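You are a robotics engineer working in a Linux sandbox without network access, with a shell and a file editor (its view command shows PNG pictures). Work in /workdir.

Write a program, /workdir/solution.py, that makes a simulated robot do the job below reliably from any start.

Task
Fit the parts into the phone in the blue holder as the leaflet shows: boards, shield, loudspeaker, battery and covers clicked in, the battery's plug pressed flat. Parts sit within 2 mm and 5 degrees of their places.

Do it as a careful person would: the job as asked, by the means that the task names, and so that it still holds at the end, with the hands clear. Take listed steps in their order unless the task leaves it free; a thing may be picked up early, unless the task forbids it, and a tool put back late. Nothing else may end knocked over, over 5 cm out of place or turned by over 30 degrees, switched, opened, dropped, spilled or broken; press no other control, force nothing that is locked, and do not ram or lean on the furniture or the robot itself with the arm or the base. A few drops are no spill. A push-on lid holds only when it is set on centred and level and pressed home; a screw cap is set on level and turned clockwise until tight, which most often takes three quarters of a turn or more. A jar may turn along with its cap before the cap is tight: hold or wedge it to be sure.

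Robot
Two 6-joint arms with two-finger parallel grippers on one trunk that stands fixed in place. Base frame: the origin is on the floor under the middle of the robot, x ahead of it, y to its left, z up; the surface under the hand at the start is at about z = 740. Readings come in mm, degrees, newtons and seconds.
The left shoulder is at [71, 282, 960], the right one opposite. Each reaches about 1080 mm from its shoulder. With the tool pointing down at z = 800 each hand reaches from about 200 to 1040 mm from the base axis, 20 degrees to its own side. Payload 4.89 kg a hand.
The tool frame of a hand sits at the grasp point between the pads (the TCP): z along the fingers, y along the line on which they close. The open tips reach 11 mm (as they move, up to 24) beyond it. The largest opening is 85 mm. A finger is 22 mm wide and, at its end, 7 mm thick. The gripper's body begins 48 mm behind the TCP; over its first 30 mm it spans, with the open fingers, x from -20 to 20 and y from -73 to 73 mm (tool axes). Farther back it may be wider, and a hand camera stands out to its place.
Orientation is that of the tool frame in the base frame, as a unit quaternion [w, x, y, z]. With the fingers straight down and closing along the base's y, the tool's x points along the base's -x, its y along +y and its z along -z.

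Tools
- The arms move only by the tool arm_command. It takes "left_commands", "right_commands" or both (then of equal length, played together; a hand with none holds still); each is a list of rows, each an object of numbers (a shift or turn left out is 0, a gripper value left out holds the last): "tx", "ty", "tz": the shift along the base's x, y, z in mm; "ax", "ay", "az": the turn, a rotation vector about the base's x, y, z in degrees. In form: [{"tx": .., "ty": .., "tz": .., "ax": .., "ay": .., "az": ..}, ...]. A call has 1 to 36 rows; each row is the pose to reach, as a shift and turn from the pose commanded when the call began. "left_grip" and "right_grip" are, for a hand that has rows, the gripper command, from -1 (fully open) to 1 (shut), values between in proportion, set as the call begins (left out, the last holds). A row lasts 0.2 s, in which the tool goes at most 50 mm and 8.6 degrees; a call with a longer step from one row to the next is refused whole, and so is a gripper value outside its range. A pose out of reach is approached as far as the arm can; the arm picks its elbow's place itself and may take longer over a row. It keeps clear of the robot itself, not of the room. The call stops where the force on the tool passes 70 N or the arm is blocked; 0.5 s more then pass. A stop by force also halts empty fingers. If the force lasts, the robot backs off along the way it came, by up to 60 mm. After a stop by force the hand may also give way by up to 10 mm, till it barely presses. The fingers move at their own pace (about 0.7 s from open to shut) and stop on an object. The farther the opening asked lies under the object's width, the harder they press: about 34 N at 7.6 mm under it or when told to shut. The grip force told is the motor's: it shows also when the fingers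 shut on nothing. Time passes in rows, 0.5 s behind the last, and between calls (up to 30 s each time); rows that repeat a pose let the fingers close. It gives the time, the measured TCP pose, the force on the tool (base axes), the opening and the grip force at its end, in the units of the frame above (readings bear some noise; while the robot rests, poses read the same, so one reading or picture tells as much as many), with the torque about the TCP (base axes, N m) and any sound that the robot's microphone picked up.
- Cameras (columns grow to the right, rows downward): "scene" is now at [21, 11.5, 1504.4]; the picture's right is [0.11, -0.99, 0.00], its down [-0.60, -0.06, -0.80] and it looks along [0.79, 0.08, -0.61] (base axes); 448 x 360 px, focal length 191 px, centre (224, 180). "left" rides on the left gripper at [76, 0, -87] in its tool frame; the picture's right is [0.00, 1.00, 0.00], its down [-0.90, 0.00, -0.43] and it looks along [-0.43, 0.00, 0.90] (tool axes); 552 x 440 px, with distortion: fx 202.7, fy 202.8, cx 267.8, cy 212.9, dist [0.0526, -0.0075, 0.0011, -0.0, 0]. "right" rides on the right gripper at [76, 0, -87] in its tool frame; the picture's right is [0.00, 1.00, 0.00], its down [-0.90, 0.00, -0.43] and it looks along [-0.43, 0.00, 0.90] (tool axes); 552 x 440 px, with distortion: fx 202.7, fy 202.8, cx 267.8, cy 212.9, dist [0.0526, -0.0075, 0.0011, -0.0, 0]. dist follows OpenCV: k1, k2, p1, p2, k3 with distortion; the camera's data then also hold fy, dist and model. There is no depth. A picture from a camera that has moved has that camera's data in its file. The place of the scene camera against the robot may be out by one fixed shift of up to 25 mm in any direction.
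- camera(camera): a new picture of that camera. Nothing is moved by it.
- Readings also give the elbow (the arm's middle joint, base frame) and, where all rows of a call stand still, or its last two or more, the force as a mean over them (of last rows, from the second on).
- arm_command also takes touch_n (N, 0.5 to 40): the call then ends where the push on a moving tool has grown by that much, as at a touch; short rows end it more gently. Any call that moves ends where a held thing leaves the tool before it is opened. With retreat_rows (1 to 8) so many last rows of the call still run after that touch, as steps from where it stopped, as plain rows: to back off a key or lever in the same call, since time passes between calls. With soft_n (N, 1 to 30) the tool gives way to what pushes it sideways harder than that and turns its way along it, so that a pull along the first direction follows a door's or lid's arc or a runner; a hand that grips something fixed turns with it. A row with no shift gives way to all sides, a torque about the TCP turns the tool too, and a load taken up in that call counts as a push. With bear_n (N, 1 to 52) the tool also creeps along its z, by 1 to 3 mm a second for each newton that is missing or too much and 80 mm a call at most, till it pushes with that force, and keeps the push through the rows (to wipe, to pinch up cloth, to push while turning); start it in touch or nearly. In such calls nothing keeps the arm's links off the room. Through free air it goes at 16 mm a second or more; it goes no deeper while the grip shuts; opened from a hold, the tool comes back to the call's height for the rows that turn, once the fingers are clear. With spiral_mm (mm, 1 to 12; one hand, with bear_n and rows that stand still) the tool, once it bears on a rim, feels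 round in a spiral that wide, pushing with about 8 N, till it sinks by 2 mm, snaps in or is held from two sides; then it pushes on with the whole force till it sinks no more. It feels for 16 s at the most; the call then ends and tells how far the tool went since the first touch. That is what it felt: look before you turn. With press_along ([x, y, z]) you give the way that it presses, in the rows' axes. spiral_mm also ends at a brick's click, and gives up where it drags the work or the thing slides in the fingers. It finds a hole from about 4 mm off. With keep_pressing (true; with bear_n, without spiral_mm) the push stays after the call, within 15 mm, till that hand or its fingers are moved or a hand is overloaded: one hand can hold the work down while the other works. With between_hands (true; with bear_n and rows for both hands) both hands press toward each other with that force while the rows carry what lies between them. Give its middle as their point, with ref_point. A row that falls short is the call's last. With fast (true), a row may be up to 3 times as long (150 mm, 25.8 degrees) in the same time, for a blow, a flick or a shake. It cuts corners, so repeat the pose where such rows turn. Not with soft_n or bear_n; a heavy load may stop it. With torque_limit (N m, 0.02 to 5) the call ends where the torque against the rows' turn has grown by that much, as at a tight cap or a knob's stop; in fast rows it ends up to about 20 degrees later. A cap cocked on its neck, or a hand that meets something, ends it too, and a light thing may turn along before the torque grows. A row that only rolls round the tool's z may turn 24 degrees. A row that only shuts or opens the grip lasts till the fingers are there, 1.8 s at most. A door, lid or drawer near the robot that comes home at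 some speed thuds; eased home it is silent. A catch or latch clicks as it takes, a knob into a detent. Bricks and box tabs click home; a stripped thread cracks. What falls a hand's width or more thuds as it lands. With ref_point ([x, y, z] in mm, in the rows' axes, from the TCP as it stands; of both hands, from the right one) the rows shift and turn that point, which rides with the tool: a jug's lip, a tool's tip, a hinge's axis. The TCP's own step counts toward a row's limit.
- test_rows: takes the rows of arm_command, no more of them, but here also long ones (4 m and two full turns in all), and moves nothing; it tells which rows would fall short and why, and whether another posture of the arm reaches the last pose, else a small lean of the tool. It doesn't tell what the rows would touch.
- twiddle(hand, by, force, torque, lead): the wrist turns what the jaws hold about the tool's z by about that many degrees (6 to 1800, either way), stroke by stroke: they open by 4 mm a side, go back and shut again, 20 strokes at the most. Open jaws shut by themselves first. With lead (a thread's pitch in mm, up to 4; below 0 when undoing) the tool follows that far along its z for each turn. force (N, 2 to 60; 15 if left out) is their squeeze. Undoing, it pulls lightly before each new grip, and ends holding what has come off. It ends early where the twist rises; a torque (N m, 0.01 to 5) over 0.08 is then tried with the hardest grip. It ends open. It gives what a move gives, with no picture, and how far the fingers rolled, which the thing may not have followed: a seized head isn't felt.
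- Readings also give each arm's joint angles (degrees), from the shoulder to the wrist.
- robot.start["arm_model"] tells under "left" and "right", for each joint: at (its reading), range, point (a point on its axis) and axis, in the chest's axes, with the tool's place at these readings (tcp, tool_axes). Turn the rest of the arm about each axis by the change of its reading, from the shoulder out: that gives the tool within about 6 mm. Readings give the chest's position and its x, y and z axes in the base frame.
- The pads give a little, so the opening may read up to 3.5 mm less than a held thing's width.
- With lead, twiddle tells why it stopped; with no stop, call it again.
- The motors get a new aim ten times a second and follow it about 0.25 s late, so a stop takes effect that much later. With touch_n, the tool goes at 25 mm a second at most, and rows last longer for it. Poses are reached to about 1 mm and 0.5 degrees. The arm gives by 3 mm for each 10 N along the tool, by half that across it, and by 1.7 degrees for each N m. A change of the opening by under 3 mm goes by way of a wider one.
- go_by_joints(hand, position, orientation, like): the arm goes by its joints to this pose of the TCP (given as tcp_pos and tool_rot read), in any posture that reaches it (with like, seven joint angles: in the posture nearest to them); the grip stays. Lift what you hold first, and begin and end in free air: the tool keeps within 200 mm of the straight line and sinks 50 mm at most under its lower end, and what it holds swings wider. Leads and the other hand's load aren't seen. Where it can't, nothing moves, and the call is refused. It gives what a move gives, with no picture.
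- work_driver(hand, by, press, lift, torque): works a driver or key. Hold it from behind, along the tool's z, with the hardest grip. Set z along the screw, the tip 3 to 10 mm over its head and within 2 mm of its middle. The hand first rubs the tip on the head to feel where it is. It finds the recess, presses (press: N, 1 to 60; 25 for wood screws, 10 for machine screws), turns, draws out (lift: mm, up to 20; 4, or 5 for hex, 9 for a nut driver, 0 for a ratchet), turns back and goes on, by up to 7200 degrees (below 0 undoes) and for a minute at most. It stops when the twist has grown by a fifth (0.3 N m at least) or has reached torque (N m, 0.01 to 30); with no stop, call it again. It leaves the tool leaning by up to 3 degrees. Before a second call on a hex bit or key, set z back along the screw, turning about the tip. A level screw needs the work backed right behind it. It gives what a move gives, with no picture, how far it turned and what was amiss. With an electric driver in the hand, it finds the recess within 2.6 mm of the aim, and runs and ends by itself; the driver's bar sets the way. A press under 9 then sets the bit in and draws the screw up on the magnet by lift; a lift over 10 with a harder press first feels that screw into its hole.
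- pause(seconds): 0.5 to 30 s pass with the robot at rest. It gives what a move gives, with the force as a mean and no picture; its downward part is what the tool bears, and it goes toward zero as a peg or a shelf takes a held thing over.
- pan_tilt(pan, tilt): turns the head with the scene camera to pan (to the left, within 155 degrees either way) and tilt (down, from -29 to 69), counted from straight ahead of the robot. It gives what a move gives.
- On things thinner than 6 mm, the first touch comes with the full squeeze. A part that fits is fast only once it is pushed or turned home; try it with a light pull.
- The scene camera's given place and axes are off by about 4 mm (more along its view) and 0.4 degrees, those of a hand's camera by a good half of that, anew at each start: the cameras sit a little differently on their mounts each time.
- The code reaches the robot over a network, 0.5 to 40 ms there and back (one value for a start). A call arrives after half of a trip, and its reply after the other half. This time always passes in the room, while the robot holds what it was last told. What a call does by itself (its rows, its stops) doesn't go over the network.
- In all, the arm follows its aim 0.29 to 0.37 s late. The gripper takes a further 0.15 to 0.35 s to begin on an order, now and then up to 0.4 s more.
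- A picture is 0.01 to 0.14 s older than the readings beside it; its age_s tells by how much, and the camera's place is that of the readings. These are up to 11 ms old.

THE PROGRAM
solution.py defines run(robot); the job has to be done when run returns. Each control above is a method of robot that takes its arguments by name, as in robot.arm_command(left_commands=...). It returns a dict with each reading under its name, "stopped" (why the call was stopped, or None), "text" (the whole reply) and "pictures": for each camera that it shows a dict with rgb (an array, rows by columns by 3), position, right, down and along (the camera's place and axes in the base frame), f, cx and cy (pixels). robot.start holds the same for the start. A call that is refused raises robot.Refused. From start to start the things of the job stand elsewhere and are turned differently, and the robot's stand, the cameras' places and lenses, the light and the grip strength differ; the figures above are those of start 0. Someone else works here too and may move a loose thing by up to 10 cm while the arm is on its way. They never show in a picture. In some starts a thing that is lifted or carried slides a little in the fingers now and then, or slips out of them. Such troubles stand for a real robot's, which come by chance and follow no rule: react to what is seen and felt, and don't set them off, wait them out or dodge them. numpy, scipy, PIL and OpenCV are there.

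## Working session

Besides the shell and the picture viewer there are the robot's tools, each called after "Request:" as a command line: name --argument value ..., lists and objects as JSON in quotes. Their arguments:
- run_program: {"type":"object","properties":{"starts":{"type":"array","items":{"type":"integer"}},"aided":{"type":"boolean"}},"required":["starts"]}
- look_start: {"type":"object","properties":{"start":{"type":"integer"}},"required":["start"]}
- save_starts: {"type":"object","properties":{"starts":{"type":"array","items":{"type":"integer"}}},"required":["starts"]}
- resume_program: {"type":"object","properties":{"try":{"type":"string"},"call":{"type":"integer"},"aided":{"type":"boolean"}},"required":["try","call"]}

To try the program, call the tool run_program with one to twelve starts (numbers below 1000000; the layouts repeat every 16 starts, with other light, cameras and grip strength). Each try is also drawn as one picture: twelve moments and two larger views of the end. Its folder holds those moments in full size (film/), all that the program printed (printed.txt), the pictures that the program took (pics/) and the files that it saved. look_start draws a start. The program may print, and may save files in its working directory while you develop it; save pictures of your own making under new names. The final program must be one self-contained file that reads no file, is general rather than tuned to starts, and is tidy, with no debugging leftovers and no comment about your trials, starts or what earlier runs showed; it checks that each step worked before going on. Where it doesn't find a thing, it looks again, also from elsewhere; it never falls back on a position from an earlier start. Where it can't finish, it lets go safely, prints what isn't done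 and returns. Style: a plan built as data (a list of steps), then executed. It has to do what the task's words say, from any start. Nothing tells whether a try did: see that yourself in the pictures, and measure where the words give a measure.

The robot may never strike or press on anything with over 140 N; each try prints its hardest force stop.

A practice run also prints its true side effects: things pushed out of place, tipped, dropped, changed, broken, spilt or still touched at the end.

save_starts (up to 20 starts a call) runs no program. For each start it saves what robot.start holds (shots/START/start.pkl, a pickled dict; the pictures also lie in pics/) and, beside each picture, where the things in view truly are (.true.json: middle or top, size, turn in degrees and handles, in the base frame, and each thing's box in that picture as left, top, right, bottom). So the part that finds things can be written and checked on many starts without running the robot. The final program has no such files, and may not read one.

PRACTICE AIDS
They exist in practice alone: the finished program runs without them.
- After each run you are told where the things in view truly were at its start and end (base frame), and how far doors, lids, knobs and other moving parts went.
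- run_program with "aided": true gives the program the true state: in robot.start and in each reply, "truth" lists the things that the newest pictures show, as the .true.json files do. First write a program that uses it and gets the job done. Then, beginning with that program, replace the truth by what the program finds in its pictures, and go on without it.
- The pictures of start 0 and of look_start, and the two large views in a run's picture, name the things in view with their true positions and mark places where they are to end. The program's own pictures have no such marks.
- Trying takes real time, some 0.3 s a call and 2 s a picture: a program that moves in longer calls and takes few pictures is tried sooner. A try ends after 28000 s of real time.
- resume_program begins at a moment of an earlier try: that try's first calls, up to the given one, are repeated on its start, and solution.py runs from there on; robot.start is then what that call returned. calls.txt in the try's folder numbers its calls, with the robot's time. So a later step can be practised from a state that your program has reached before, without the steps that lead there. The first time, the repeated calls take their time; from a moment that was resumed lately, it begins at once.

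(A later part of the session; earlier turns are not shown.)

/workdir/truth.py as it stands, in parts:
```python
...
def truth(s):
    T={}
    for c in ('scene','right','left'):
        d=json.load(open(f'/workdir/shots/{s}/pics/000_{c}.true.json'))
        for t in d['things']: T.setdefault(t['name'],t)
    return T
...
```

```bash
cd /workdir && ls && cat mk.sh && cat src/a_head.py src/b_models.py
```

```text
c1.pkl
c1.py
c2.py
c3.py
c4.py
c5.pkl
c5.py
c6.py
cal.pkl
cam.py
e1.py
e2.py
e3.py
e4.py
e5.py
fit0.py
mk.sh
mos.py
pics
runs
shots
solution.py
src
start0
t2.py
t3.py
t4.py
t5.py
truth.py
xlib.py
cd /workdir; cat src/a_*.py src/b_*.py src/c_*.py $(ls src/d_*.py 2>/dev/null) src/e_*.py "$@" src/z_debug.py > solution.py; python3 -c "import solution"; date
"""Fit the parts into the phone in the blue holder, in the leaflet's order.

Lengths are in mm, angles in degrees, forces in N. Poses are 4 x 4 matrices.
"""
from collections import namedtuple
from dataclasses import dataclass
from functools import lru_cache

import cv2
import numpy as np
from numpy.linalg import inv, norm
from scipy.spatial.transform import Rotation
from scipy.special import ndtr


# ---------------------------------------------------------------- geometry

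def frame(position=(0, 0, 0), axes=np.eye(3)):
    pose = np.eye(4)
    pose[:3, :3], pose[:3, 3] = axes, position
    return pose


def shift(x=0.0, y=0.0, z=0.0):
    return frame((x, y, z))


def turn(x=0.0, y=0.0, z=0.0):
    return frame(axes=Rotation.from_rotvec((x, y, z), degrees=True).as_matrix())


def from_six(six):
    return shift(*six[:3]) @ turn(*six[3:])


def to_six(pose):
    return np.r_[pose[:3, 3], Rotation.from_matrix(pose[:3, :3]).as_rotvec(degrees=True)]


def gap(start, end):
    """The shift and the turn, in the base's axes, that lead from one pose to another."""
    return np.r_[end[:3, 3] - start[:3, 3], to_six(end @ inv(start))[3:]]


def moved(pose, six):
    """The pose after a shift and a turn about its own origin, both in the base's axes."""
    return frame(pose[:3, 3] + six[:3], turn(*six[3:])[:3, :3] @ pose[:3, :3])


def carry(pose, points):
    return np.asarray(points, float) @ pose[:3, :3].T + pose[:3, 3]


def yaw_of(pose):
    return np.degrees(np.arctan2(pose[1, 0], pose[0, 0]))


def wrap(angle, period=360):
    return (angle + period / 2) % period - period / 2


# ---------------------------------------------------------------- the things

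# A rounded box between two heights. It is a flat patch where they are equal,
# and a pocket where its face lies under its base.
Block = namedtuple("Block", "x y length width radius base face material", defaults=[None])


def disc(x, y, diameter, base, face, material=None):
    return Block(x, y, diameter, diameter, diameter / 2, base, face, material)


@dataclass(frozen=True, eq=False)
class Part:
    name: str
    blocks: tuple           # the first one is the body
    place: tuple            # where its origin belongs, in the phone's axes
    period: int = 360       # the turn after which it looks the same; 0 if it is round

    @property
    def body(self):
        return self.blocks[0]


BENCH, FLOOR, DECK, RIM = -10.0, 3.0, 5.5, 8.5      # heights in the phone's axes
POST = 2.0
PLAY = 0.35

FRONT_CAMERA = Part("front camera", (
    Block(0, 0, 8.5, 8.5, 0.6, 0, 3.0, "gold"),
    disc(0, 0, 6.6, 3.0, 3.7, "black"), disc(0, 0, 3.4, 3.9, 3.9, "glass")),
    (-74.75, 24, FLOOR), 90)
EARPIECE = Part("earpiece", (
    Block(0, 0, 7, 15, 1, 0, 3.2, "black"), Block(0, 0, 4.5, 11, 0.5, 3.5, 3.5, "steel")),
    (-75.5, 3, FLOOR), 180)
WIDE_CAMERA = Part("wide camera", (
    Block(0, 0, 11, 11, 0.6, 0, 3.9, "blue"),
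    disc(0, 0, 8.6, 3.9, 4.7, "black"), disc(0, 0, 4.5, 4.9, 4.9, "glass")),
    (-51, -26, FLOOR), 90)
MAIN_CAMERA = Part("main camera", (
    Block(0, 0, 14, 14, 0.6, 0, 4.2, "steel"),
    disc(0, 0, 11, 4.2, 5.0, "black"), disc(0, 0, 5.9, 5.2, 5.2, "glass")),
    (-70, -26, FLOOR), 90)
MAIN_BOARD = Part("main board", (
    Block(0, 0, 32, 47, 0.5, 0, 1.8, "green"), Block(-4, 2, 17.4, 22.4, 0, 1.8, 3.0, "black"),
    Block(11, 0.5, 4.6, 10, 0, 2.1, 2.1, "gold"), Block(-9.9, -18.1, 7, 6, 0, 1.8, 2.8, "steel"),
    Block(8.1, -18.1, 6, 4, 0, 1.8, 2.6, "steel")),
    (-53, 7.5, FLOOR))
SHIELD = Part("copper shield can", (
    Block(0, 0, 19.8, 25, 0.5, -1.2, 0.55, "copper"),),
    (-57, 9.5, FLOOR + 3), 180)
MOTOR = Part("vibration motor", (
    disc(0, 0, 10, 0, 3.4, "steel"), disc(0, 0, 6.7, 3.4, 3.4, "red")),
    (66, 26.5, FLOOR), 0)
CHARGING_BOARD = Part("charging board", (
    Block(0, 0, 22, 26, 0.5, 0, 1.8, "blue"), Block(7.2, 0, 7.3, 9, 0.5, 1.8, 3.9, "steel")),
    (66, 5, FLOOR))
LOUDSPEAKER = Part("loudspeaker box", (
    Block(0, 0, 22, 22, 1.5, 0, 4.7, "black"), Block(-3.5, 0, 11, 15, 0.5, 5, 5, "steel"),
    Block(8.6, 0, 2.4, 16, 0.5, 5, 5, "red")),
    (66, -22, FLOOR))
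ANTENNA_COVER = Part("white antenna cover", (
    Block(0, 0, 24, 43, 2, -2, 0.5, "white"), Block(8, 0, 3, 32, 0.5, 0.6, 0.6, "gold")),
    (65.5, 12, DECK + 2))
BATTERY = Part("yellow-edged phone battery", (
    Block(0, 0, 84, 58, 1, 0, 4.1, "steel"), Block(-39, 0, 6, 58, 0, 0, 4.3, "yellow")),
    (9, 0, FLOOR))
MAIN_COVER = Part("main board cover", (
    Block(0, 0, 44.4, 51, 1.5, -2, 0.5, "black"), Block(7.1, 0, 24, 30, 0, 0.65, 0.65, "graphite"),
    disc(-15, -16, 6, 0.7, 0.7, "gold")),
    (-56.7, 8, DECK + 2))

POCKETED = (FRONT_CAMERA, EARPIECE, WIDE_CAMERA, MAIN_CAMERA, MAIN_BOARD, MOTOR,
            CHARGING_BOARD, LOUDSPEAKER, BATTERY)
PARTS = POCKETED + (SHIELD, ANTENNA_COVER, MAIN_COVER)

SCREWS = [(x, y) for x in (-90, 90) for y in (-44, 44)]
HOLDER = ((Block(0, 0, 196, 104, 6, BENCH, 3.9),)
          + tuple(disc(x, y, 9, 4, 5.8) for x, y in SCREWS)
          + tuple(disc(x, y, 4, 6.5, 6.5) for x, y in SCREWS))
BAY_MARKS = (Block(9, 12, 84, 8, 0, 2.9, 2.9), Block(9, -14, 84, 12, 0, 2.9, 2.9),
             Block(26, -1, 15, 7, 0, 2.9, 2.9))
BRASS_DOTS = tuple(disc(x, y, 3.4, 5.65, 5.65) for x, y in
                   ((-32, 33), (48, 33), (76, 23), (48, -33), (-41, -33), (-60, -34)))


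def pocket(part):
    body = part.body
    radius = 0 if part.period else body.radius + PLAY
    return Block(*part.place[:2], body.length + 2 * PLAY, body.width + 2 * PLAY, radius, DECK, FLOOR)


EMPTY_PHONE = HOLDER + BAY_MARKS + BRASS_DOTS + tuple(pocket(part) for part in POCKETED)

PAD = 11.0              # half the width of a finger
WIDEST = 85.0
MOUNT = shift(75.7, 0, -86.8) @ turn(y=-25.5) @ turn(z=90)      # the hand camera on the tool


def tip_length(opening):
    """How far the fingertips reach beyond the TCP."""
    return np.interp(opening, (0, 12.7, 26.3, 42.8, 54, 64.3, 75, 85.2),
                     (24.1, 24.3, 23.7, 22.0, 20.2, 18.0, 14.9, 10.9))
```

```bash
cd /workdir && cat src/c_vision.py src/e_arm.py src/z_debug.py
```

```text
# ---------------------------------------------------------------- fitting outlines to pictures

CELL = 10               # pictures are compared in square cells of this many pixels
GRAIN = 6.0             # the variance of a pixel that no model explains
FLAT = (0, 1, 5)        # the freedoms of a thing that lies at a known height


@lru_cache(maxsize=None)
def pixel_rays(rows, columns, lens, distortion):
    fx, fy, cx, cy = lens
    pixels = np.stack(np.meshgrid(np.arange(columns), np.arange(rows)), -1).astype(float)
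    plain = cv2.undistortPointsIter(
        pixels.reshape(-1, 1, 2), np.array([[fx, 0, cx], [0, fy, cy], [0, 0, 1]]),
        np.array(distortion), None, None, (3, 30, 1e-6)).reshape(rows, columns, 2)
    return np.dstack([plain, np.ones((rows, columns))]).astype(np.float32)


def cells_of(image):
    """Cuts an image into two staggered grids of cells: cells x pixels x channels."""
    windows = np.lib.stride_tricks.sliding_window_view(image, (CELL, CELL), (0, 1))
    return np.concatenate([windows[first::CELL, first::CELL].reshape(-1, image.shape[2], CELL ** 2)
                           for first in (0, CELL // 2)]).transpose(0, 2, 1)


class View:
    """A hand camera's picture, with the pose of the tool that took it."""

    def __init__(self, picture, tool, opening, mount, blur):
        self.rgb = np.asarray(picture["rgb"], np.float32)
        self.lens = (picture["f"], picture.get("fy", picture["f"]), picture["cx"], picture["cy"])
        self.distortion = tuple(picture.get("dist", np.zeros(5)))
        self.tool, self.mount, self.blur = tool, mount, blur
        self.clear = self.past_gripper(opening)
        self.scales = {}

    @property
    def camera(self):
        return self.tool @ self.mount

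    def pixels(self, points):
        """Where points, given in the camera's axes, show in the picture."""
        depth = np.maximum(points[..., 2], 1e-3)
        x, y = points[..., 0] / depth, points[..., 1] / depth
        (fx, fy, cx, cy), (k1, k2, p1, p2, k3) = self.lens, self.distortion
        x, y = np.clip(x, -20, 20), np.clip(y, -20, 20)
        r = np.minimum(x * x + y * y, 4)
        bulge = 1 + r * (k1 + r * (k2 + r * k3))
        return np.stack([fx * (x * bulge + 2 * p1 * x * y + p2 * (r + 2 * x * x)) + cx,
                         fy * (y * bulge + p1 * (r + 2 * y * y) + 2 * p2 * x * y) + cy], -1)

    def past_gripper(self, opening):
        """Marks the pixels that the gripper does not hide."""
        y, z = opening / 2, tip_length(opening)
        finger = ((y - 0.3, z + 0.5), (y + 8, z + 0.5), (y - 0.3, z - 40), (y + 20, z - 40))
        links = ((y - 1, z - 38), (y + 26, z - 36), (0.3 * y + 8, -58), (85, -58),
                 (0.5 * y + 48, z - 40 - 0.3 * (WIDEST - opening)))
        palm = ((0, -47), (60, -47), (0, -80), (60, -80))
        clear = np.ones(self.rgb.shape[:2], np.uint8)
        for half, section in ((PAD + 0.5, finger), (14, links), (20, palm)):
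            for side in (-1, 1):
                corners = [(a, side * b, c) for a in (-half, half) for b, c in section]
                shown = self.pixels(carry(inv(self.mount), corners)).round().astype(np.int32)
                cv2.fillConvexPoly(clear, cv2.convexHull(shown), 0)
        return clear

    def cells(self, scale):
        """Colours, rays and clear pixels of the cells of the picture shrunk by a factor."""
        if scale not in self.scales:
            def shrunk(image):
                return cv2.resize(image, None, fx=1 / scale, fy=1 / scale, interpolation=cv2.INTER_AREA)
            rgb = self.rgb if scale == 1 else cv2.GaussianBlur(self.rgb, (0, 0), 0.8 * scale)
            clear = cells_of(shrunk(self.clear.astype(np.float32))[..., None] > 0.99)
            keep = clear.mean((1, 2)) > 0.3
            rays = cells_of(shrunk(pixel_rays(*self.clear.shape, self.lens, self.distortion)))[keep]
            self.scales[scale] = (cells_of(shrunk(rgb))[keep], rays, rays.mean(1),
                                  clear[keep].astype(np.float32))
        return self.scales[scale]

    def sample(self, points):
        """The colours at a grid of points of the room, and which of them are in sight."""
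        where = self.pixels(carry(inv(self.camera), points)).astype(np.float32)
        return (cv2.remap(self.rgb, where, None, cv2.INTER_LINEAR),
                cv2.remap(self.clear, where, None, cv2.INTER_NEAREST) > 0)


@lru_cache(maxsize=None)
def outline(block):
    """The corners of a block's plan, anticlockwise."""
    per_corner = 1 if block.radius < 0.1 else 2 if block.radius < 1.6 else 4
    angles = (np.arange(4 * per_corner) + 0.5) * np.pi / 2 / per_corner
    ways = np.c_[np.cos(angles), np.sin(angles)]
    core = np.array([block.length, block.width]) / 2 - block.radius
    return (block.x, block.y) + np.sign(ways) * core + ways * block.radius / np.cos(np.pi / 4 / per_corner)


def regions(blocks, eye):
    """The convex regions that blocks make for an eye, each as its edges in space."""
    def edges(corners):
        return np.stack([corners, np.roll(corners, -1, 0)], 1)

    found = []
    for block in blocks:
        face, base = (np.insert(outline(block), 2, z, 1) for z in (block.face, block.base))
        if block.face < block.base:
            found += [edges(base), np.r_[edges(base), edges(face)]]
            continue
        found.append(edges(face))
        if block.face > block.base:
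            raised = eye + (base - eye) * (eye[2] - block.face) / (eye[2] - block.base)
            hull = cv2.convexHull(np.r_[face, raised][:, :2].astype(np.float32), returnPoints=False)
            found.append(edges(np.r_[face, base][hull[:, 0]]))
    return found


def compare(view, blocks, seen_at, motions, scale=1):
    """Compares blocks, at a pose in the camera's axes, with a picture.

    Every region takes its best colour anew in each cell, so light and shade do not matter,
    and cells that the blocks do not explain count for little. Returns the normal equations
    for the motions (each a function from a small amount to a pose) with the picture's blur
    as the last unknown, and how well the outlines match.
    """
    colours, rays, middles, clear = view.cells(scale)
    blur = view.blur if scale == 1 else np.hypot(view.blur / scale, 0.85)
    shapes = regions(blocks, inv(seen_at)[:3, 3])
    edges = np.vstack(shapes)

    def lines_at(pose):
        ends = carry(pose, edges)
        normal = np.cross(ends[:, 1], ends[:, 0])
        return normal / (norm(normal[:, :2], axis=1, keepdims=True) + 1e-12) * view.lens[0] / scale / blur

    lines = lines_at(seen_at)
    rates = np.zeros(lines.shape + (len(motions) + 1,), np.float32)
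    for i, motion in enumerate(motions):
        rates[..., i] = (lines_at(motion(0.01)) - lines) / 0.01
    rates[..., -1] = -lines / blur
    lines, unknowns = lines.astype(np.float32), rates.shape[2]

    crossings, count, first = [], np.zeros(len(colours), int), 0
    for shape in shapes:
        own = lines[first:first + len(shape)]
        crossed = np.nonzero(np.abs((middles @ own.T).min(1)) < 0.55 * CELL / blur + 1)[0]
        depth = rays[crossed] @ own.T
        crossings.append((crossed, count[crossed], depth.min(2), depth.argmin(2) + first))
        count[crossed] += 1
        first += len(shape)
    cell, slot, depth, edge = (np.concatenate(column) for column in zip(*crossings))
    if not len(cell):
        return np.zeros((unknowns, unknowns)), np.zeros(unknowns), 0.0

    used, row = np.unique(cell, return_inverse=True)
    slots, mask = count.max() + 1, clear[used]
    cover = np.zeros((len(used), CELL ** 2, slots), np.float32)
    cover[row, :, slot] = ndtr(depth) - 0.5
    cover[..., -1] = 1
    cover *= mask
    seen, area = colours[used] * mask, mask.sum((1, 2))
    across = cover.transpose(0, 2, 1)
    solver = inv(across @ cover + np.diag([0.15] * (slots - 1) + [1e-6]).astype(np.float32)) @ across
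    paint = solver @ seen
    miss = seen - cover @ paint
    left = (miss ** 2).sum((1, 2)) / area / 3 + GRAIN
    whole = (((seen - seen.sum(1, keepdims=True) / area[:, None, None]) * mask) ** 2).sum((1, 2)) / area / 3 + GRAIN

    slope = np.zeros((len(used), CELL ** 2, unknowns, slots), np.float32)
    slope[row, :, :, slot] = (np.einsum("cpi,cpin->cpn", rays[cell], rates[edge])
                              * np.exp(-depth ** 2 / 2)[..., None] * clear[cell] / np.sqrt(2 * np.pi))
    change = (slope.reshape(len(used), -1, slots) @ paint).reshape(len(used), CELL ** 2, -1)
    change -= cover @ (solver @ change)
    weight = left[:, None, None] ** -0.5
    change = (change * weight).reshape(-1, unknowns, 3).transpose(0, 2, 1).reshape(-1, unknowns).astype(float)
    return change.T @ change, change.T @ (miss * weight).ravel(), float(np.log(whole / left).mean())


def fit(views, blocks, pose, free=FLAT, scales=(2, 1)):
    """Moves a pose along its free axes till the blocks match the pictures; also tells how well."""
    axes = np.eye(6)[list(free)]
    for scale in scales:
        for _ in range(12):
            terms = []
            for view in views:
                seen_at = inv(view.camera) @ pose
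                terms.append(compare(view, blocks, seen_at,
                                     [lambda by, a=a: seen_at @ from_six(a * by) for a in axes], scale))
            normal, pull, match = (sum(column) for column in zip(*terms))
            step = 1.3 * np.linalg.solve(normal[:-1, :-1] + np.eye(len(axes)), pull[:-1])
            pose = pose @ from_six(step @ axes)
            if norm(step) < 0.02 * scale:
                break
    return pose, match / len(views)


def fit_mount(views, blocks, pose, free, scales):
    """Fits a thing's pose, and with it the camera's mount and blur, which it sets in the views."""
    axes, mount, blur = np.eye(6)[list(free)], views[0].mount, views[0].blur
    stiffness = np.r_[np.zeros(len(axes)), 30, 30, 30, 1500, 1500, 1500, 0]
    for scale in scales:
        for _ in range(8):
            terms = []
            for view in views:
                seen_at = inv(view.camera) @ pose
                motions = [lambda by, a=a: seen_at @ from_six(a * by) for a in axes]
                motions += [lambda by, a=a: from_six(-a * by) @ seen_at for a in np.eye(6)]
                terms.append(compare(view, blocks, seen_at, motions, scale))
            normal, pull, match = (sum(column) for column in zip(*terms))
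            off = np.r_[np.zeros(len(axes)), to_six(inv(MOUNT) @ mount), 0]
            held = stiffness / scale ** 3
            step = 1.2 * np.linalg.solve(normal + np.diag(held + 1), pull - held * off)
            pose = pose @ from_six(step[:len(axes)] @ axes)
            mount = mount @ from_six(step[len(axes):-1])
            if scale == 1:
                blur = float(np.clip(blur + 0.7 * step[-1], 0.5, 2.5))
            for view in views:
                view.mount, view.blur = mount, blur
            if norm(step[:-1]) < 0.04 * scale:
                break
    return pose, match / len(views)


# ---------------------------------------------------------------- the hands

ARM_SPAN = 803.0        # shoulder to wrist, with the elbow still a little bent
ROW_KEYS = ("tx", "ty", "tz", "ax", "ay", "az")


class Trouble(Exception):
    """A step did not work out."""


def pointing(lean=0.0):
    """The tool's turn with the fingers down, closing along y and leaning out along x."""
    return turn(y=180 - lean)


def by_corner(lean, opening):
    """The TCP as seen from the middle between the lowest corners of the two pads."""
    return pointing(lean) @ shift(-PAD, 0, -tip_length(opening))


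class Hand:
    def __init__(self, robot, side):
        self.robot, self.side, self.reply = robot, side, robot.start
        self.outward = 1 if side == "left" else -1
        self.root = np.add(robot.start["chest position"], robot.start["arm_model"][side]["point"][0])
        self.aim = self.pose
        self.mount, self.blur = MOUNT, 1.0
        self.camera_offsets = []

    def reading(self, name):
        return np.array(self.reply[f"{self.side}_{name}"], float)

    @property
    def pose(self):
        w, x, y, z = self.reading("tool_rot")
        return frame(self.reading("tcp_pos"), Rotation.from_quat((x, y, z, w)).as_matrix())

    @property
    def opening(self):
        return float(self.reading("grip_width"))

    def stretch(self, pose):
        """The distance from shoulder to wrist that a pose of the tool asks for."""
        wrist = pose[:3, 3] - 242 * pose[:3, 2] - self.root
        swing = np.arctan2(wrist[1], wrist[0]) + self.outward * np.arcsin(min(1, 134 / norm(wrist[:2])))
        hinge = np.array([-np.sin(swing), np.cos(swing), 0])
        link = np.cross(pose[:3, 2], hinge)
        wrist -= 100 * link / norm(link)
        return norm(wrist - hinge * (wrist @ hinge))

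    def reaches(self, *poses):
        return all(self.stretch(pose) < ARM_SPAN for pose in poses)

    def play(self, poses, opening=None, **options):
        """Runs through poses, one a row. Tells whether it got to the end of them."""
        if opening is not None:
            options[f"{self.side}_grip"] = float(np.clip(1 - 2 * opening / WIDEST, -1, 1))
        for first in range(0, len(poses), 36):
            batch = poses[first:first + 36]
            rows = [dict(zip(ROW_KEYS, map(float, gap(self.aim, pose)))) for pose in batch]
            self.reply = self.robot.arm_command(**{f"{self.side}_commands": rows}, **options)
            if self.reply["stopped"] or "out of reach" in self.reply["text"]:
                self.aim = self.pose
                return False
            self.aim = batch[-1]
        return True

    def line(self, start, end, step):
        way = gap(start, end)
        rows = int(max(1, np.ceil(norm(way[:3]) / step), np.ceil(norm(way[3:]) / 8)))
        return [moved(start, way * (i + 1) / rows) for i in range(rows)]

    def move(self, *stops, step=35.0, rest=0, **options):
        """Goes through poses in straight lines, then rests for some rows."""
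        poses = []
        for start, end in zip((self.aim,) + stops, stops):
            poses += self.line(start, end, step)
        return self.play(poses + [stops[-1]] * rest, **options)

    def set_opening(self, opening, rest=4):
        self.play([self.aim] * rest, opening)

    def settle(self, target, tolerance=(0.15, 0.15, 0.25), tries=8):
        """Brings the tool exactly to a pose. The joints stick at small steps, so each try is a hop."""
        for _ in range(tries):
            miss = gap(self.pose, target)
            if np.all(np.abs(miss[:3]) <= tolerance) and norm(miss[3:]) < 0.3:
                return True
            aim = moved(self.aim, miss)
            self.play([moved(aim, np.array([0, 3 * self.outward, 3, 0, 0, 0]))] * 2 + [aim] * 3)
        return False

    def look(self):
        """Takes a picture. The tool's pose is the mean of its reading and of the camera's."""
        picture = self.robot.camera(camera=self.side)["pictures"][self.side]
        axes = Rotation.from_matrix(np.c_[picture["right"], picture["down"], picture["along"]])
        apart = gap(self.pose, frame(picture["position"], axes.as_matrix()) @ inv(MOUNT))
        self.camera_offsets.append(apart[:3].copy())
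        apart[:3] -= np.median(self.camera_offsets, 0)
        return View(picture, moved(self.pose, apart / 2), self.opening, self.mount, self.blur)


import pickle, time, traceback
np.set_printoptions(precision=2, suppress=True, linewidth=200)
LOG = []; TRUTH = {}; CALLS = []
class Spy:
    def __init__(s, r):
        s.r = r; s.start = r.start; s.Refused = r.Refused; s.n = 0; s.note(r.start)
    def note(s, rep):
        for t in rep.get('truth') or []: TRUTH[t['name']] = t
    def __getattr__(s, name):
        def call(**k):
            rep = getattr(s.r, name)(**k); s.n += 1; s.note(rep)
            ex = [l for l in rep['text'].split('\n') if not l.startswith(('clock', 'left_', 'right_', 'chest', 'head', 'left joints', 'right joints', 'truth', 'taken')) and 'changed by as much' not in l]
            if ex: print('   #', s.n, ex)
            CALLS.append((s.n, name, k, {a: b for a, b in rep.items() if a not in ('pictures', 'truth')}))
            return rep
        return call
_look = Hand.look
def look(s):
    v = _look(s)
    LOG.append(dict(n=s.robot.n, side=s.side, png=cv2.imencode('.png', v.rgb.astype(np.uint8))[1], lens=v.lens, dist=v.distortion, tool=v.tool, opening=s.opening, mount=v.mount, blur=v.blur,
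                    by=[f.name for f in traceback.extract_stack()[-4:-1]], truth=dict(TRUTH), notes={}))
    v.notes = LOG[-1]['notes']
    return v
Hand.look = look
def show(h, tag=''):
    print(f'[{h.robot.n}]', tag, 't', h.reply['clock'], 'p', h.pose[:3, 3], 'e', gap(h.aim, h.pose), 'F', h.reading('wrist_force'), 'w', h.opening, h.reading('gripper_force'))
_run = run
def run(robot):
    t = time.time()
    try: _run(Spy(robot))
    except Exception: print(traceback.format_exc())
    pickle.dump(LOG, open('log.pkl', 'wb')); pickle.dump(CALLS, open('calls.pkl', 'wb'))
    print('real', round(time.time() - t), 'cpu', round(time.process_time()))
    print('\n' * 2000)
```

```bash
cd /workdir && cat e4.py e5.py; cat truth.py; ls runs; ls shots/12 shots/12/pics
```

```text
def calib_poses(hand, phone):
    centre = carry(phone, (-25 * hand.outward, 0, 42))
    heading = np.degrees(np.arctan2(*(centre - hand.root)[1::-1])) * 0.5
    poses = []
    for spin, extra, up in ((0, 0, 40), (-75, 0, 0), (-25, 22, 5), (25, 0, 0), (75, 0, 0)):
        for back in range(0, 200, 5):
            lean = extra + min(back, 40) * 0.3
            pose = shift(*centre) @ turn(z=heading) @ shift(30 - back, 0, up) @ pointing(lean) @ turn(z=spin)
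            if hand.reaches(pose): break
        poses.append(pose)
    return poses

def run(robot):
    hand = Hand(robot, 'left'); other = Hand(robot, 'right')
    other.move(shift(520, -380, 1000) @ pointing())
    phone = shift(768, 47, 750) @ turn(z=-91)
    views = []
    for pose in calib_poses(hand, phone):
        hand.move(pose, rest=3); views.append(hand.look()); show(hand)
    phone, m = fit_mount(views, HOLDER + BAY_MARKS, phone, FLAT, (4, 2))
    phone, m = fit_mount(views, EMPTY_PHONE, phone, FLAT, (1,))
    print(to_six(phone), m, to_six(inv(MOUNT) @ views[0].mount), views[0].blur, hand.camera_offsets, 'call', robot.n)
    for name, x, y in (('floor', 9, 0), ('deck', -41, -26), ('rim', -81.2, 0), ('holder', 0, -46), ('mat', 0, -85), ('floor', -53, 0), ('floor', 66, 2), ('deck', 56, 26)):
        at = lambda z: phone @ shift(x, y, z) @ turn(z=90) @ by_corner(20, 0)
        hand.move(moved(hand.aim, np.array([0, 0, 25, 0, 0, 0])), at(14), opening=0, rest=2)
        out = []
        for step in (0.8, 0.3):
            hand.move(moved(hand.aim, np.array([0, 0, -step * 34, 0, 0, 0])), step=step, touch_n=3)
            out.append(to_six(inv(phone) @ hand.pose @ inv(by_corner(20, 0)))[:3]); out.append(hand.reading('wrist_force')[2])
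            hand.move(moved(hand.aim, np.array([0, 0, 3, 0, 0, 0])))
        print(name, out)
    rng = np.random.default_rng(0)
    base = shift(790, 110, 800) @ pointing()
    hand.move(base, rest=3)
    for name, hop, back, rest in (('none', (0, 0, 0), 1, 8), ('hop', (0, 3, 3), 1, 2), ('ramp', (0, 3, 3), 5, 1), ('up', (0, 0, 4), 5, 1), ('ramp3', (-2, 2, 3), 5, 1)):
        E = []
        for i in range(8):
            aim = moved(base, np.r_[rng.uniform(-1, 1, 3), 0, 0, rng.uniform(-.5, .5)])
            top = moved(aim, np.r_[hop, 0, 0, 0])
            hand.play([top] * 2 + hand.line(top, aim, norm(hop) / back + .01) + [aim] * rest)
            E.append(gap(aim, hand.pose))
        print(name, 'mean', np.mean(E, 0), 'sd', np.std(E, 0)); print(np.array(E)[:, :3].T)

def run(robot):
    hand = Hand(robot, 'left')
    rng = np.random.default_rng(0)
    base = shift(790, 110, 850) @ pointing()
    hand.move(base, rest=3)
    def test(name, f, n=8):
        E = []
        for i in range(n):
            d = np.r_[rng.uniform(-.5, .5, 3), 0, 0, 0]
            aim = f(d, (-1) ** i); E.append(gap(aim, hand.pose))
        print(name, 'mean', np.mean(E, 0), 'sd', np.std(E, 0)); print(np.array(E)[:, [0,1,2,5]].T)
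    def one(e, rows=1, **k):
        def f(d, s):
            aim = moved(base, d + s * np.array(e)); hand.play([aim] * rows, **k); return aim
        return f
    test('z3', one([0, 0, 1.5, 0, 0, 0]))
    test('z10', one([0, 0, 5, 0, 0, 0]))
    test('z10 r3', one([0, 0, 5, 0, 0, 0], 3))
    test('rot2', one([0, 0, 0, 0, 0, 1]))
    test('rot6', one([0, 0, 0, 0, 0, 3]))
    test('z3 r12', one([0, 0, 1.5, 0, 0, 0], 12), 5)
    hand.move(base, rest=2); E = []
    for i in range(20):
        hand.play([moved(base, np.array([0, .1 * i, 0, 0, 0, 0]))]); E.append(gap(base, hand.pose)[:3])
    print(np.array(E).T); E = []
    for i in range(10):
        hand.play([hand.aim]); E.append(gap(base, hand.pose)[:3])
    print(np.array(E).T)
import json,glob
def truth(s):
    T={}
    for c in ('scene','right','left'):
        d=json.load(open(f'/workdir/shots/{s}/pics/000_{c}.true.json'))
        for t in d['things']: T.setdefault(t['name'],t)
    return T
if __name__=='__main__':
    import pickle
    for s in range(16):
        d=pickle.load(open(f'shots/{s}/start.pkl','rb'))
        print('---',s,d['left_tcp_pos'],d['right_tcp_pos'],d['chest position'],d['head pan, tilt'])
        for n,t in truth(s).items(): print('  ',n,t['centre'],t['size'],t['yaw'],t['foot_top_z'])
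002_start1
003_start13
005_start13
006_start18
007_start12
008_start12
008_start13
shots/12:
pics
start.pkl

shots/12/pics:
000_left.json
000_left.png
000_left.true.json
000_right.json
000_right.png
000_right.true.json
000_scene.json
000_scene.png
000_scene.true.json
```

```bash
cd /workdir && grep -v '^$' runs/008_start12/printed.txt | head -80; python3 -c "
from truth import truth
for n,t in truth(12).items(): print(t)
"
```

```text
z3 mean [-0.43 -0.21  0.07  0.    0.    0.  ] sd [0.38 0.26 0.3  0.   0.   0.  ]
[[-0.34  0.08 -0.41  0.16 -0.46 -0.78 -1.   -0.72]
 [-0.67 -0.01 -0.13 -0.02 -0.33 -0.46  0.18 -0.27]
 [ 0.36  0.19 -0.14  0.3   0.27 -0.54  0.27 -0.15]
 [ 0.    0.    0.    0.    0.    0.    0.    0.  ]]
z10 mean [-0.57 -0.51  0.05  0.    0.    0.  ] sd [0.35 0.32 0.48 0.   0.   0.  ]
[[-0.22  0.12 -0.79 -0.72 -0.99 -0.96 -0.49 -0.49]
 [-0.58 -0.49 -0.59 -0.73  0.01 -0.17 -0.44 -1.13]
 [-0.3  -0.15 -0.04 -0.71  0.17  0.48  1.01 -0.02]
 [ 0.    0.    0.    0.    0.    0.    0.    0.  ]]
z10 r3 mean [-0.23 -0.36  0.05  0.    0.    0.  ] sd [0.56 0.47 0.18 0.   0.   0.  ]
[[-0.28  0.46  0.36  0.    0.1  -0.28 -1.2  -1.01]
 [-0.73 -0.78 -0.45 -0.73 -0.8   0.    0.16  0.47]
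 [ 0.01 -0.16 -0.05  0.15  0.31  0.33 -0.07 -0.13]
 [ 0.    0.    0.    0.    0.    0.    0.    0.  ]]
rot2 mean [ 0.06  0.14  0.53  0.    0.   -0.06] sd [0.32 0.33 0.35 0.   0.   0.08]
[[-0.44 -0.13  0.05  0.5   0.59  0.07 -0.03 -0.16]
 [ 0.35 -0.32  0.34  0.17 -0.03  0.49 -0.37  0.52]
 [ 0.9   0.3   0.84  0.71  0.79 -0.23  0.39  0.54]
 [ 0.03 -0.03 -0.08 -0.15  0.03 -0.15  0.03 -0.15]]
rot6 mean [-0.    0.06  0.38  0.    0.   -0.03] sd [0.28 0.39 0.16 0.   0.   0.11]
[[ 0.45 -0.12 -0.1   0.46 -0.14 -0.33  0.04 -0.27]
 [ 0.33  0.62  0.08 -0.24 -0.73  0.08  0.39 -0.04]
 [ 0.51  0.17  0.13  0.37  0.49  0.28  0.57  0.53]
 [-0.02  0.14 -0.14  0.14 -0.14  0.02 -0.14 -0.09]]
z3 r12 mean [ 0.04 -0.19  0.61  0.    0.   -0.11] sd [0.34 0.16 0.21 0.   0.   0.  ]
[[ 0.36  0.44 -0.19 -0.49  0.09]
 [-0.13 -0.16 -0.23  0.01 -0.46]
 [ 0.33  0.86  0.38  0.75  0.71]
 [-0.11 -0.11 -0.11 -0.11 -0.11]]
[[ 0.4  0.4  0.1  0.1  0.1  0.1  0.1 -0.2 -0.2 -0.2 -0.2 -0.2 -0.2 -0.2 -0.2 -0.2 -0.2 -0.2 -0.2 -0.2]
 [-0.3 -0.4  0.5  0.5  0.5  0.5  0.5  1.7  1.6  1.6  1.6  1.6  1.6  1.6  1.6  1.6  1.6  1.6  1.6  1.6]
 [ 0.2  0.1  0.2  0.3  0.2  0.2  0.2  0.5  0.5  0.5  0.5  0.5  0.5  0.5  0.5  0.5  0.5  0.5  0.5  0.5]]
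[[-0.2 -0.2 -0.2 -0.2 -0.2 -0.2 -0.2 -0.2 -0.2 -0.2]
 [ 1.6  1.6  1.6  1.6  1.6  1.6  1.6  1.6  1.6  1.6]
 [ 0.5  0.5  0.5  0.5  0.5  0.5  0.5  0.5  0.5  0.5]]
real 73 cpu 0
{'name': 'main camera', 'centre': [674.0, 314.0, 755.0], 'size': [14.0, 14.0, 5.0], 'yaw': -102.0, 'tilt': 0, 'foot_top_z': [752.0, 757.0]}
{'name': 'wide camera', 'centre': [750.0, 355.0, 755.0], 'size': [11.0, 11.0, 5.0], 'yaw': -116.0, 'tilt': 0, 'foot_top_z': [752.0, 757.0]}
{'name': 'front camera', 'centre': [657.0, 259.0, 754.0], 'size': [8.0, 8.0, 4.0], 'yaw': -104.0, 'tilt': 0, 'foot_top_z': [752.0, 756.0]}
{'name': 'earpiece', 'centre': [693.0, 373.0, 754.0], 'size': [7.0, 15.0, 4.0], 'yaw': -113.0, 'tilt': 0, 'foot_top_z': [752.0, 756.0]}
{'name': 'main board', 'centre': [733.0, 300.0, 754.0], 'size': [32.0, 47.0, 3.0], 'yaw': -105.0, 'tilt': 0, 'foot_top_z': [752.0, 755.0]}
{'name': 'copper shield can', 'centre': [714.0, 240.0, 752.0], 'size': [20.0, 25.0, 2.0], 'yaw': -112.0, 'tilt': 0, 'foot_top_z': [751.0, 753.0]}
{'name': 'charging board', 'centre': [790.0, -182.0, 754.0], 'size': [22.0, 26.0, 4.0], 'yaw': -68.0, 'tilt': 0, 'foot_top_z': [752.0, 756.0]}
{'name': 'loudspeaker box', 'centre': [773.0, -129.0, 754.0], 'size': [22.0, 22.0, 5.0], 'yaw': -79.0, 'tilt': 0, 'foot_top_z': [752.0, 757.0]}
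{'name': 'yellow-edged phone battery', 'centre': [689.0, -195.0, 754.0], 'size': [84.0, 58.0, 4.0], 'yaw': -71.0, 'tilt': 0, 'foot_top_z': [752.0, 756.0], 'box': [286, 195, 304, 204]}
{'name': 'main board cover', 'centre': [809.0, 303.0, 752.0], 'size': [44.0, 51.0, 3.0], 'yaw': -111.0, 'tilt': 0, 'foot_top_z': [750.0, 753.0], 'box': [211, 167, 221, 173]}
{'name': 'white antenna cover', 'centre': [807.0, -237.0, 752.0], 'size': [24.0, 43.0, 3.0], 'yaw': -69.0, 'tilt': 0, 'foot_top_z': [750.0, 753.0]}
{'name': 'steel heater tube', 'centre': [695.0, 455.0, 789.0], 'size': [27.0, 27.0, 86.0], 'yaw': -90.0, 'tilt': 0, 'foot_top_z': [746.0, 832.0], 'box': [185, 167, 190, 179]}
{'name': 'knurled ring nut', 'centre': [620.0, 465.0, 747.0], 'size': [36.0, 36.0, 15.0], 'yaw': -90.0, 'tilt': 0, 'foot_top_z': [740.0, 755.0]}
{'name': 'new heater', 'centre': [755.0, 455.0, 782.0], 'size': [18.0, 18.0, 66.0], 'yaw': -90.0, 'tilt': 0, 'foot_top_z': [748.0, 815.0]}
{'name': 'small parts board', 'centre': [743.0, 292.0, 746.0], 'size': [180.0, 200.0, 12.0], 'yaw': -108.0, 'tilt': 0, 'foot_top_z': [740.0, 752.0], 'box': [194, 165, 234, 193]}
{'name': 'heater stand', 'centre': [755.0, 455.0, 753.0], 'size': [50.0, 170.0, 26.0], 'yaw': -90.0, 'tilt': 0, 'foot_top_z': [740.0, 766.0], 'box': [183, 164, 200, 182]}
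```

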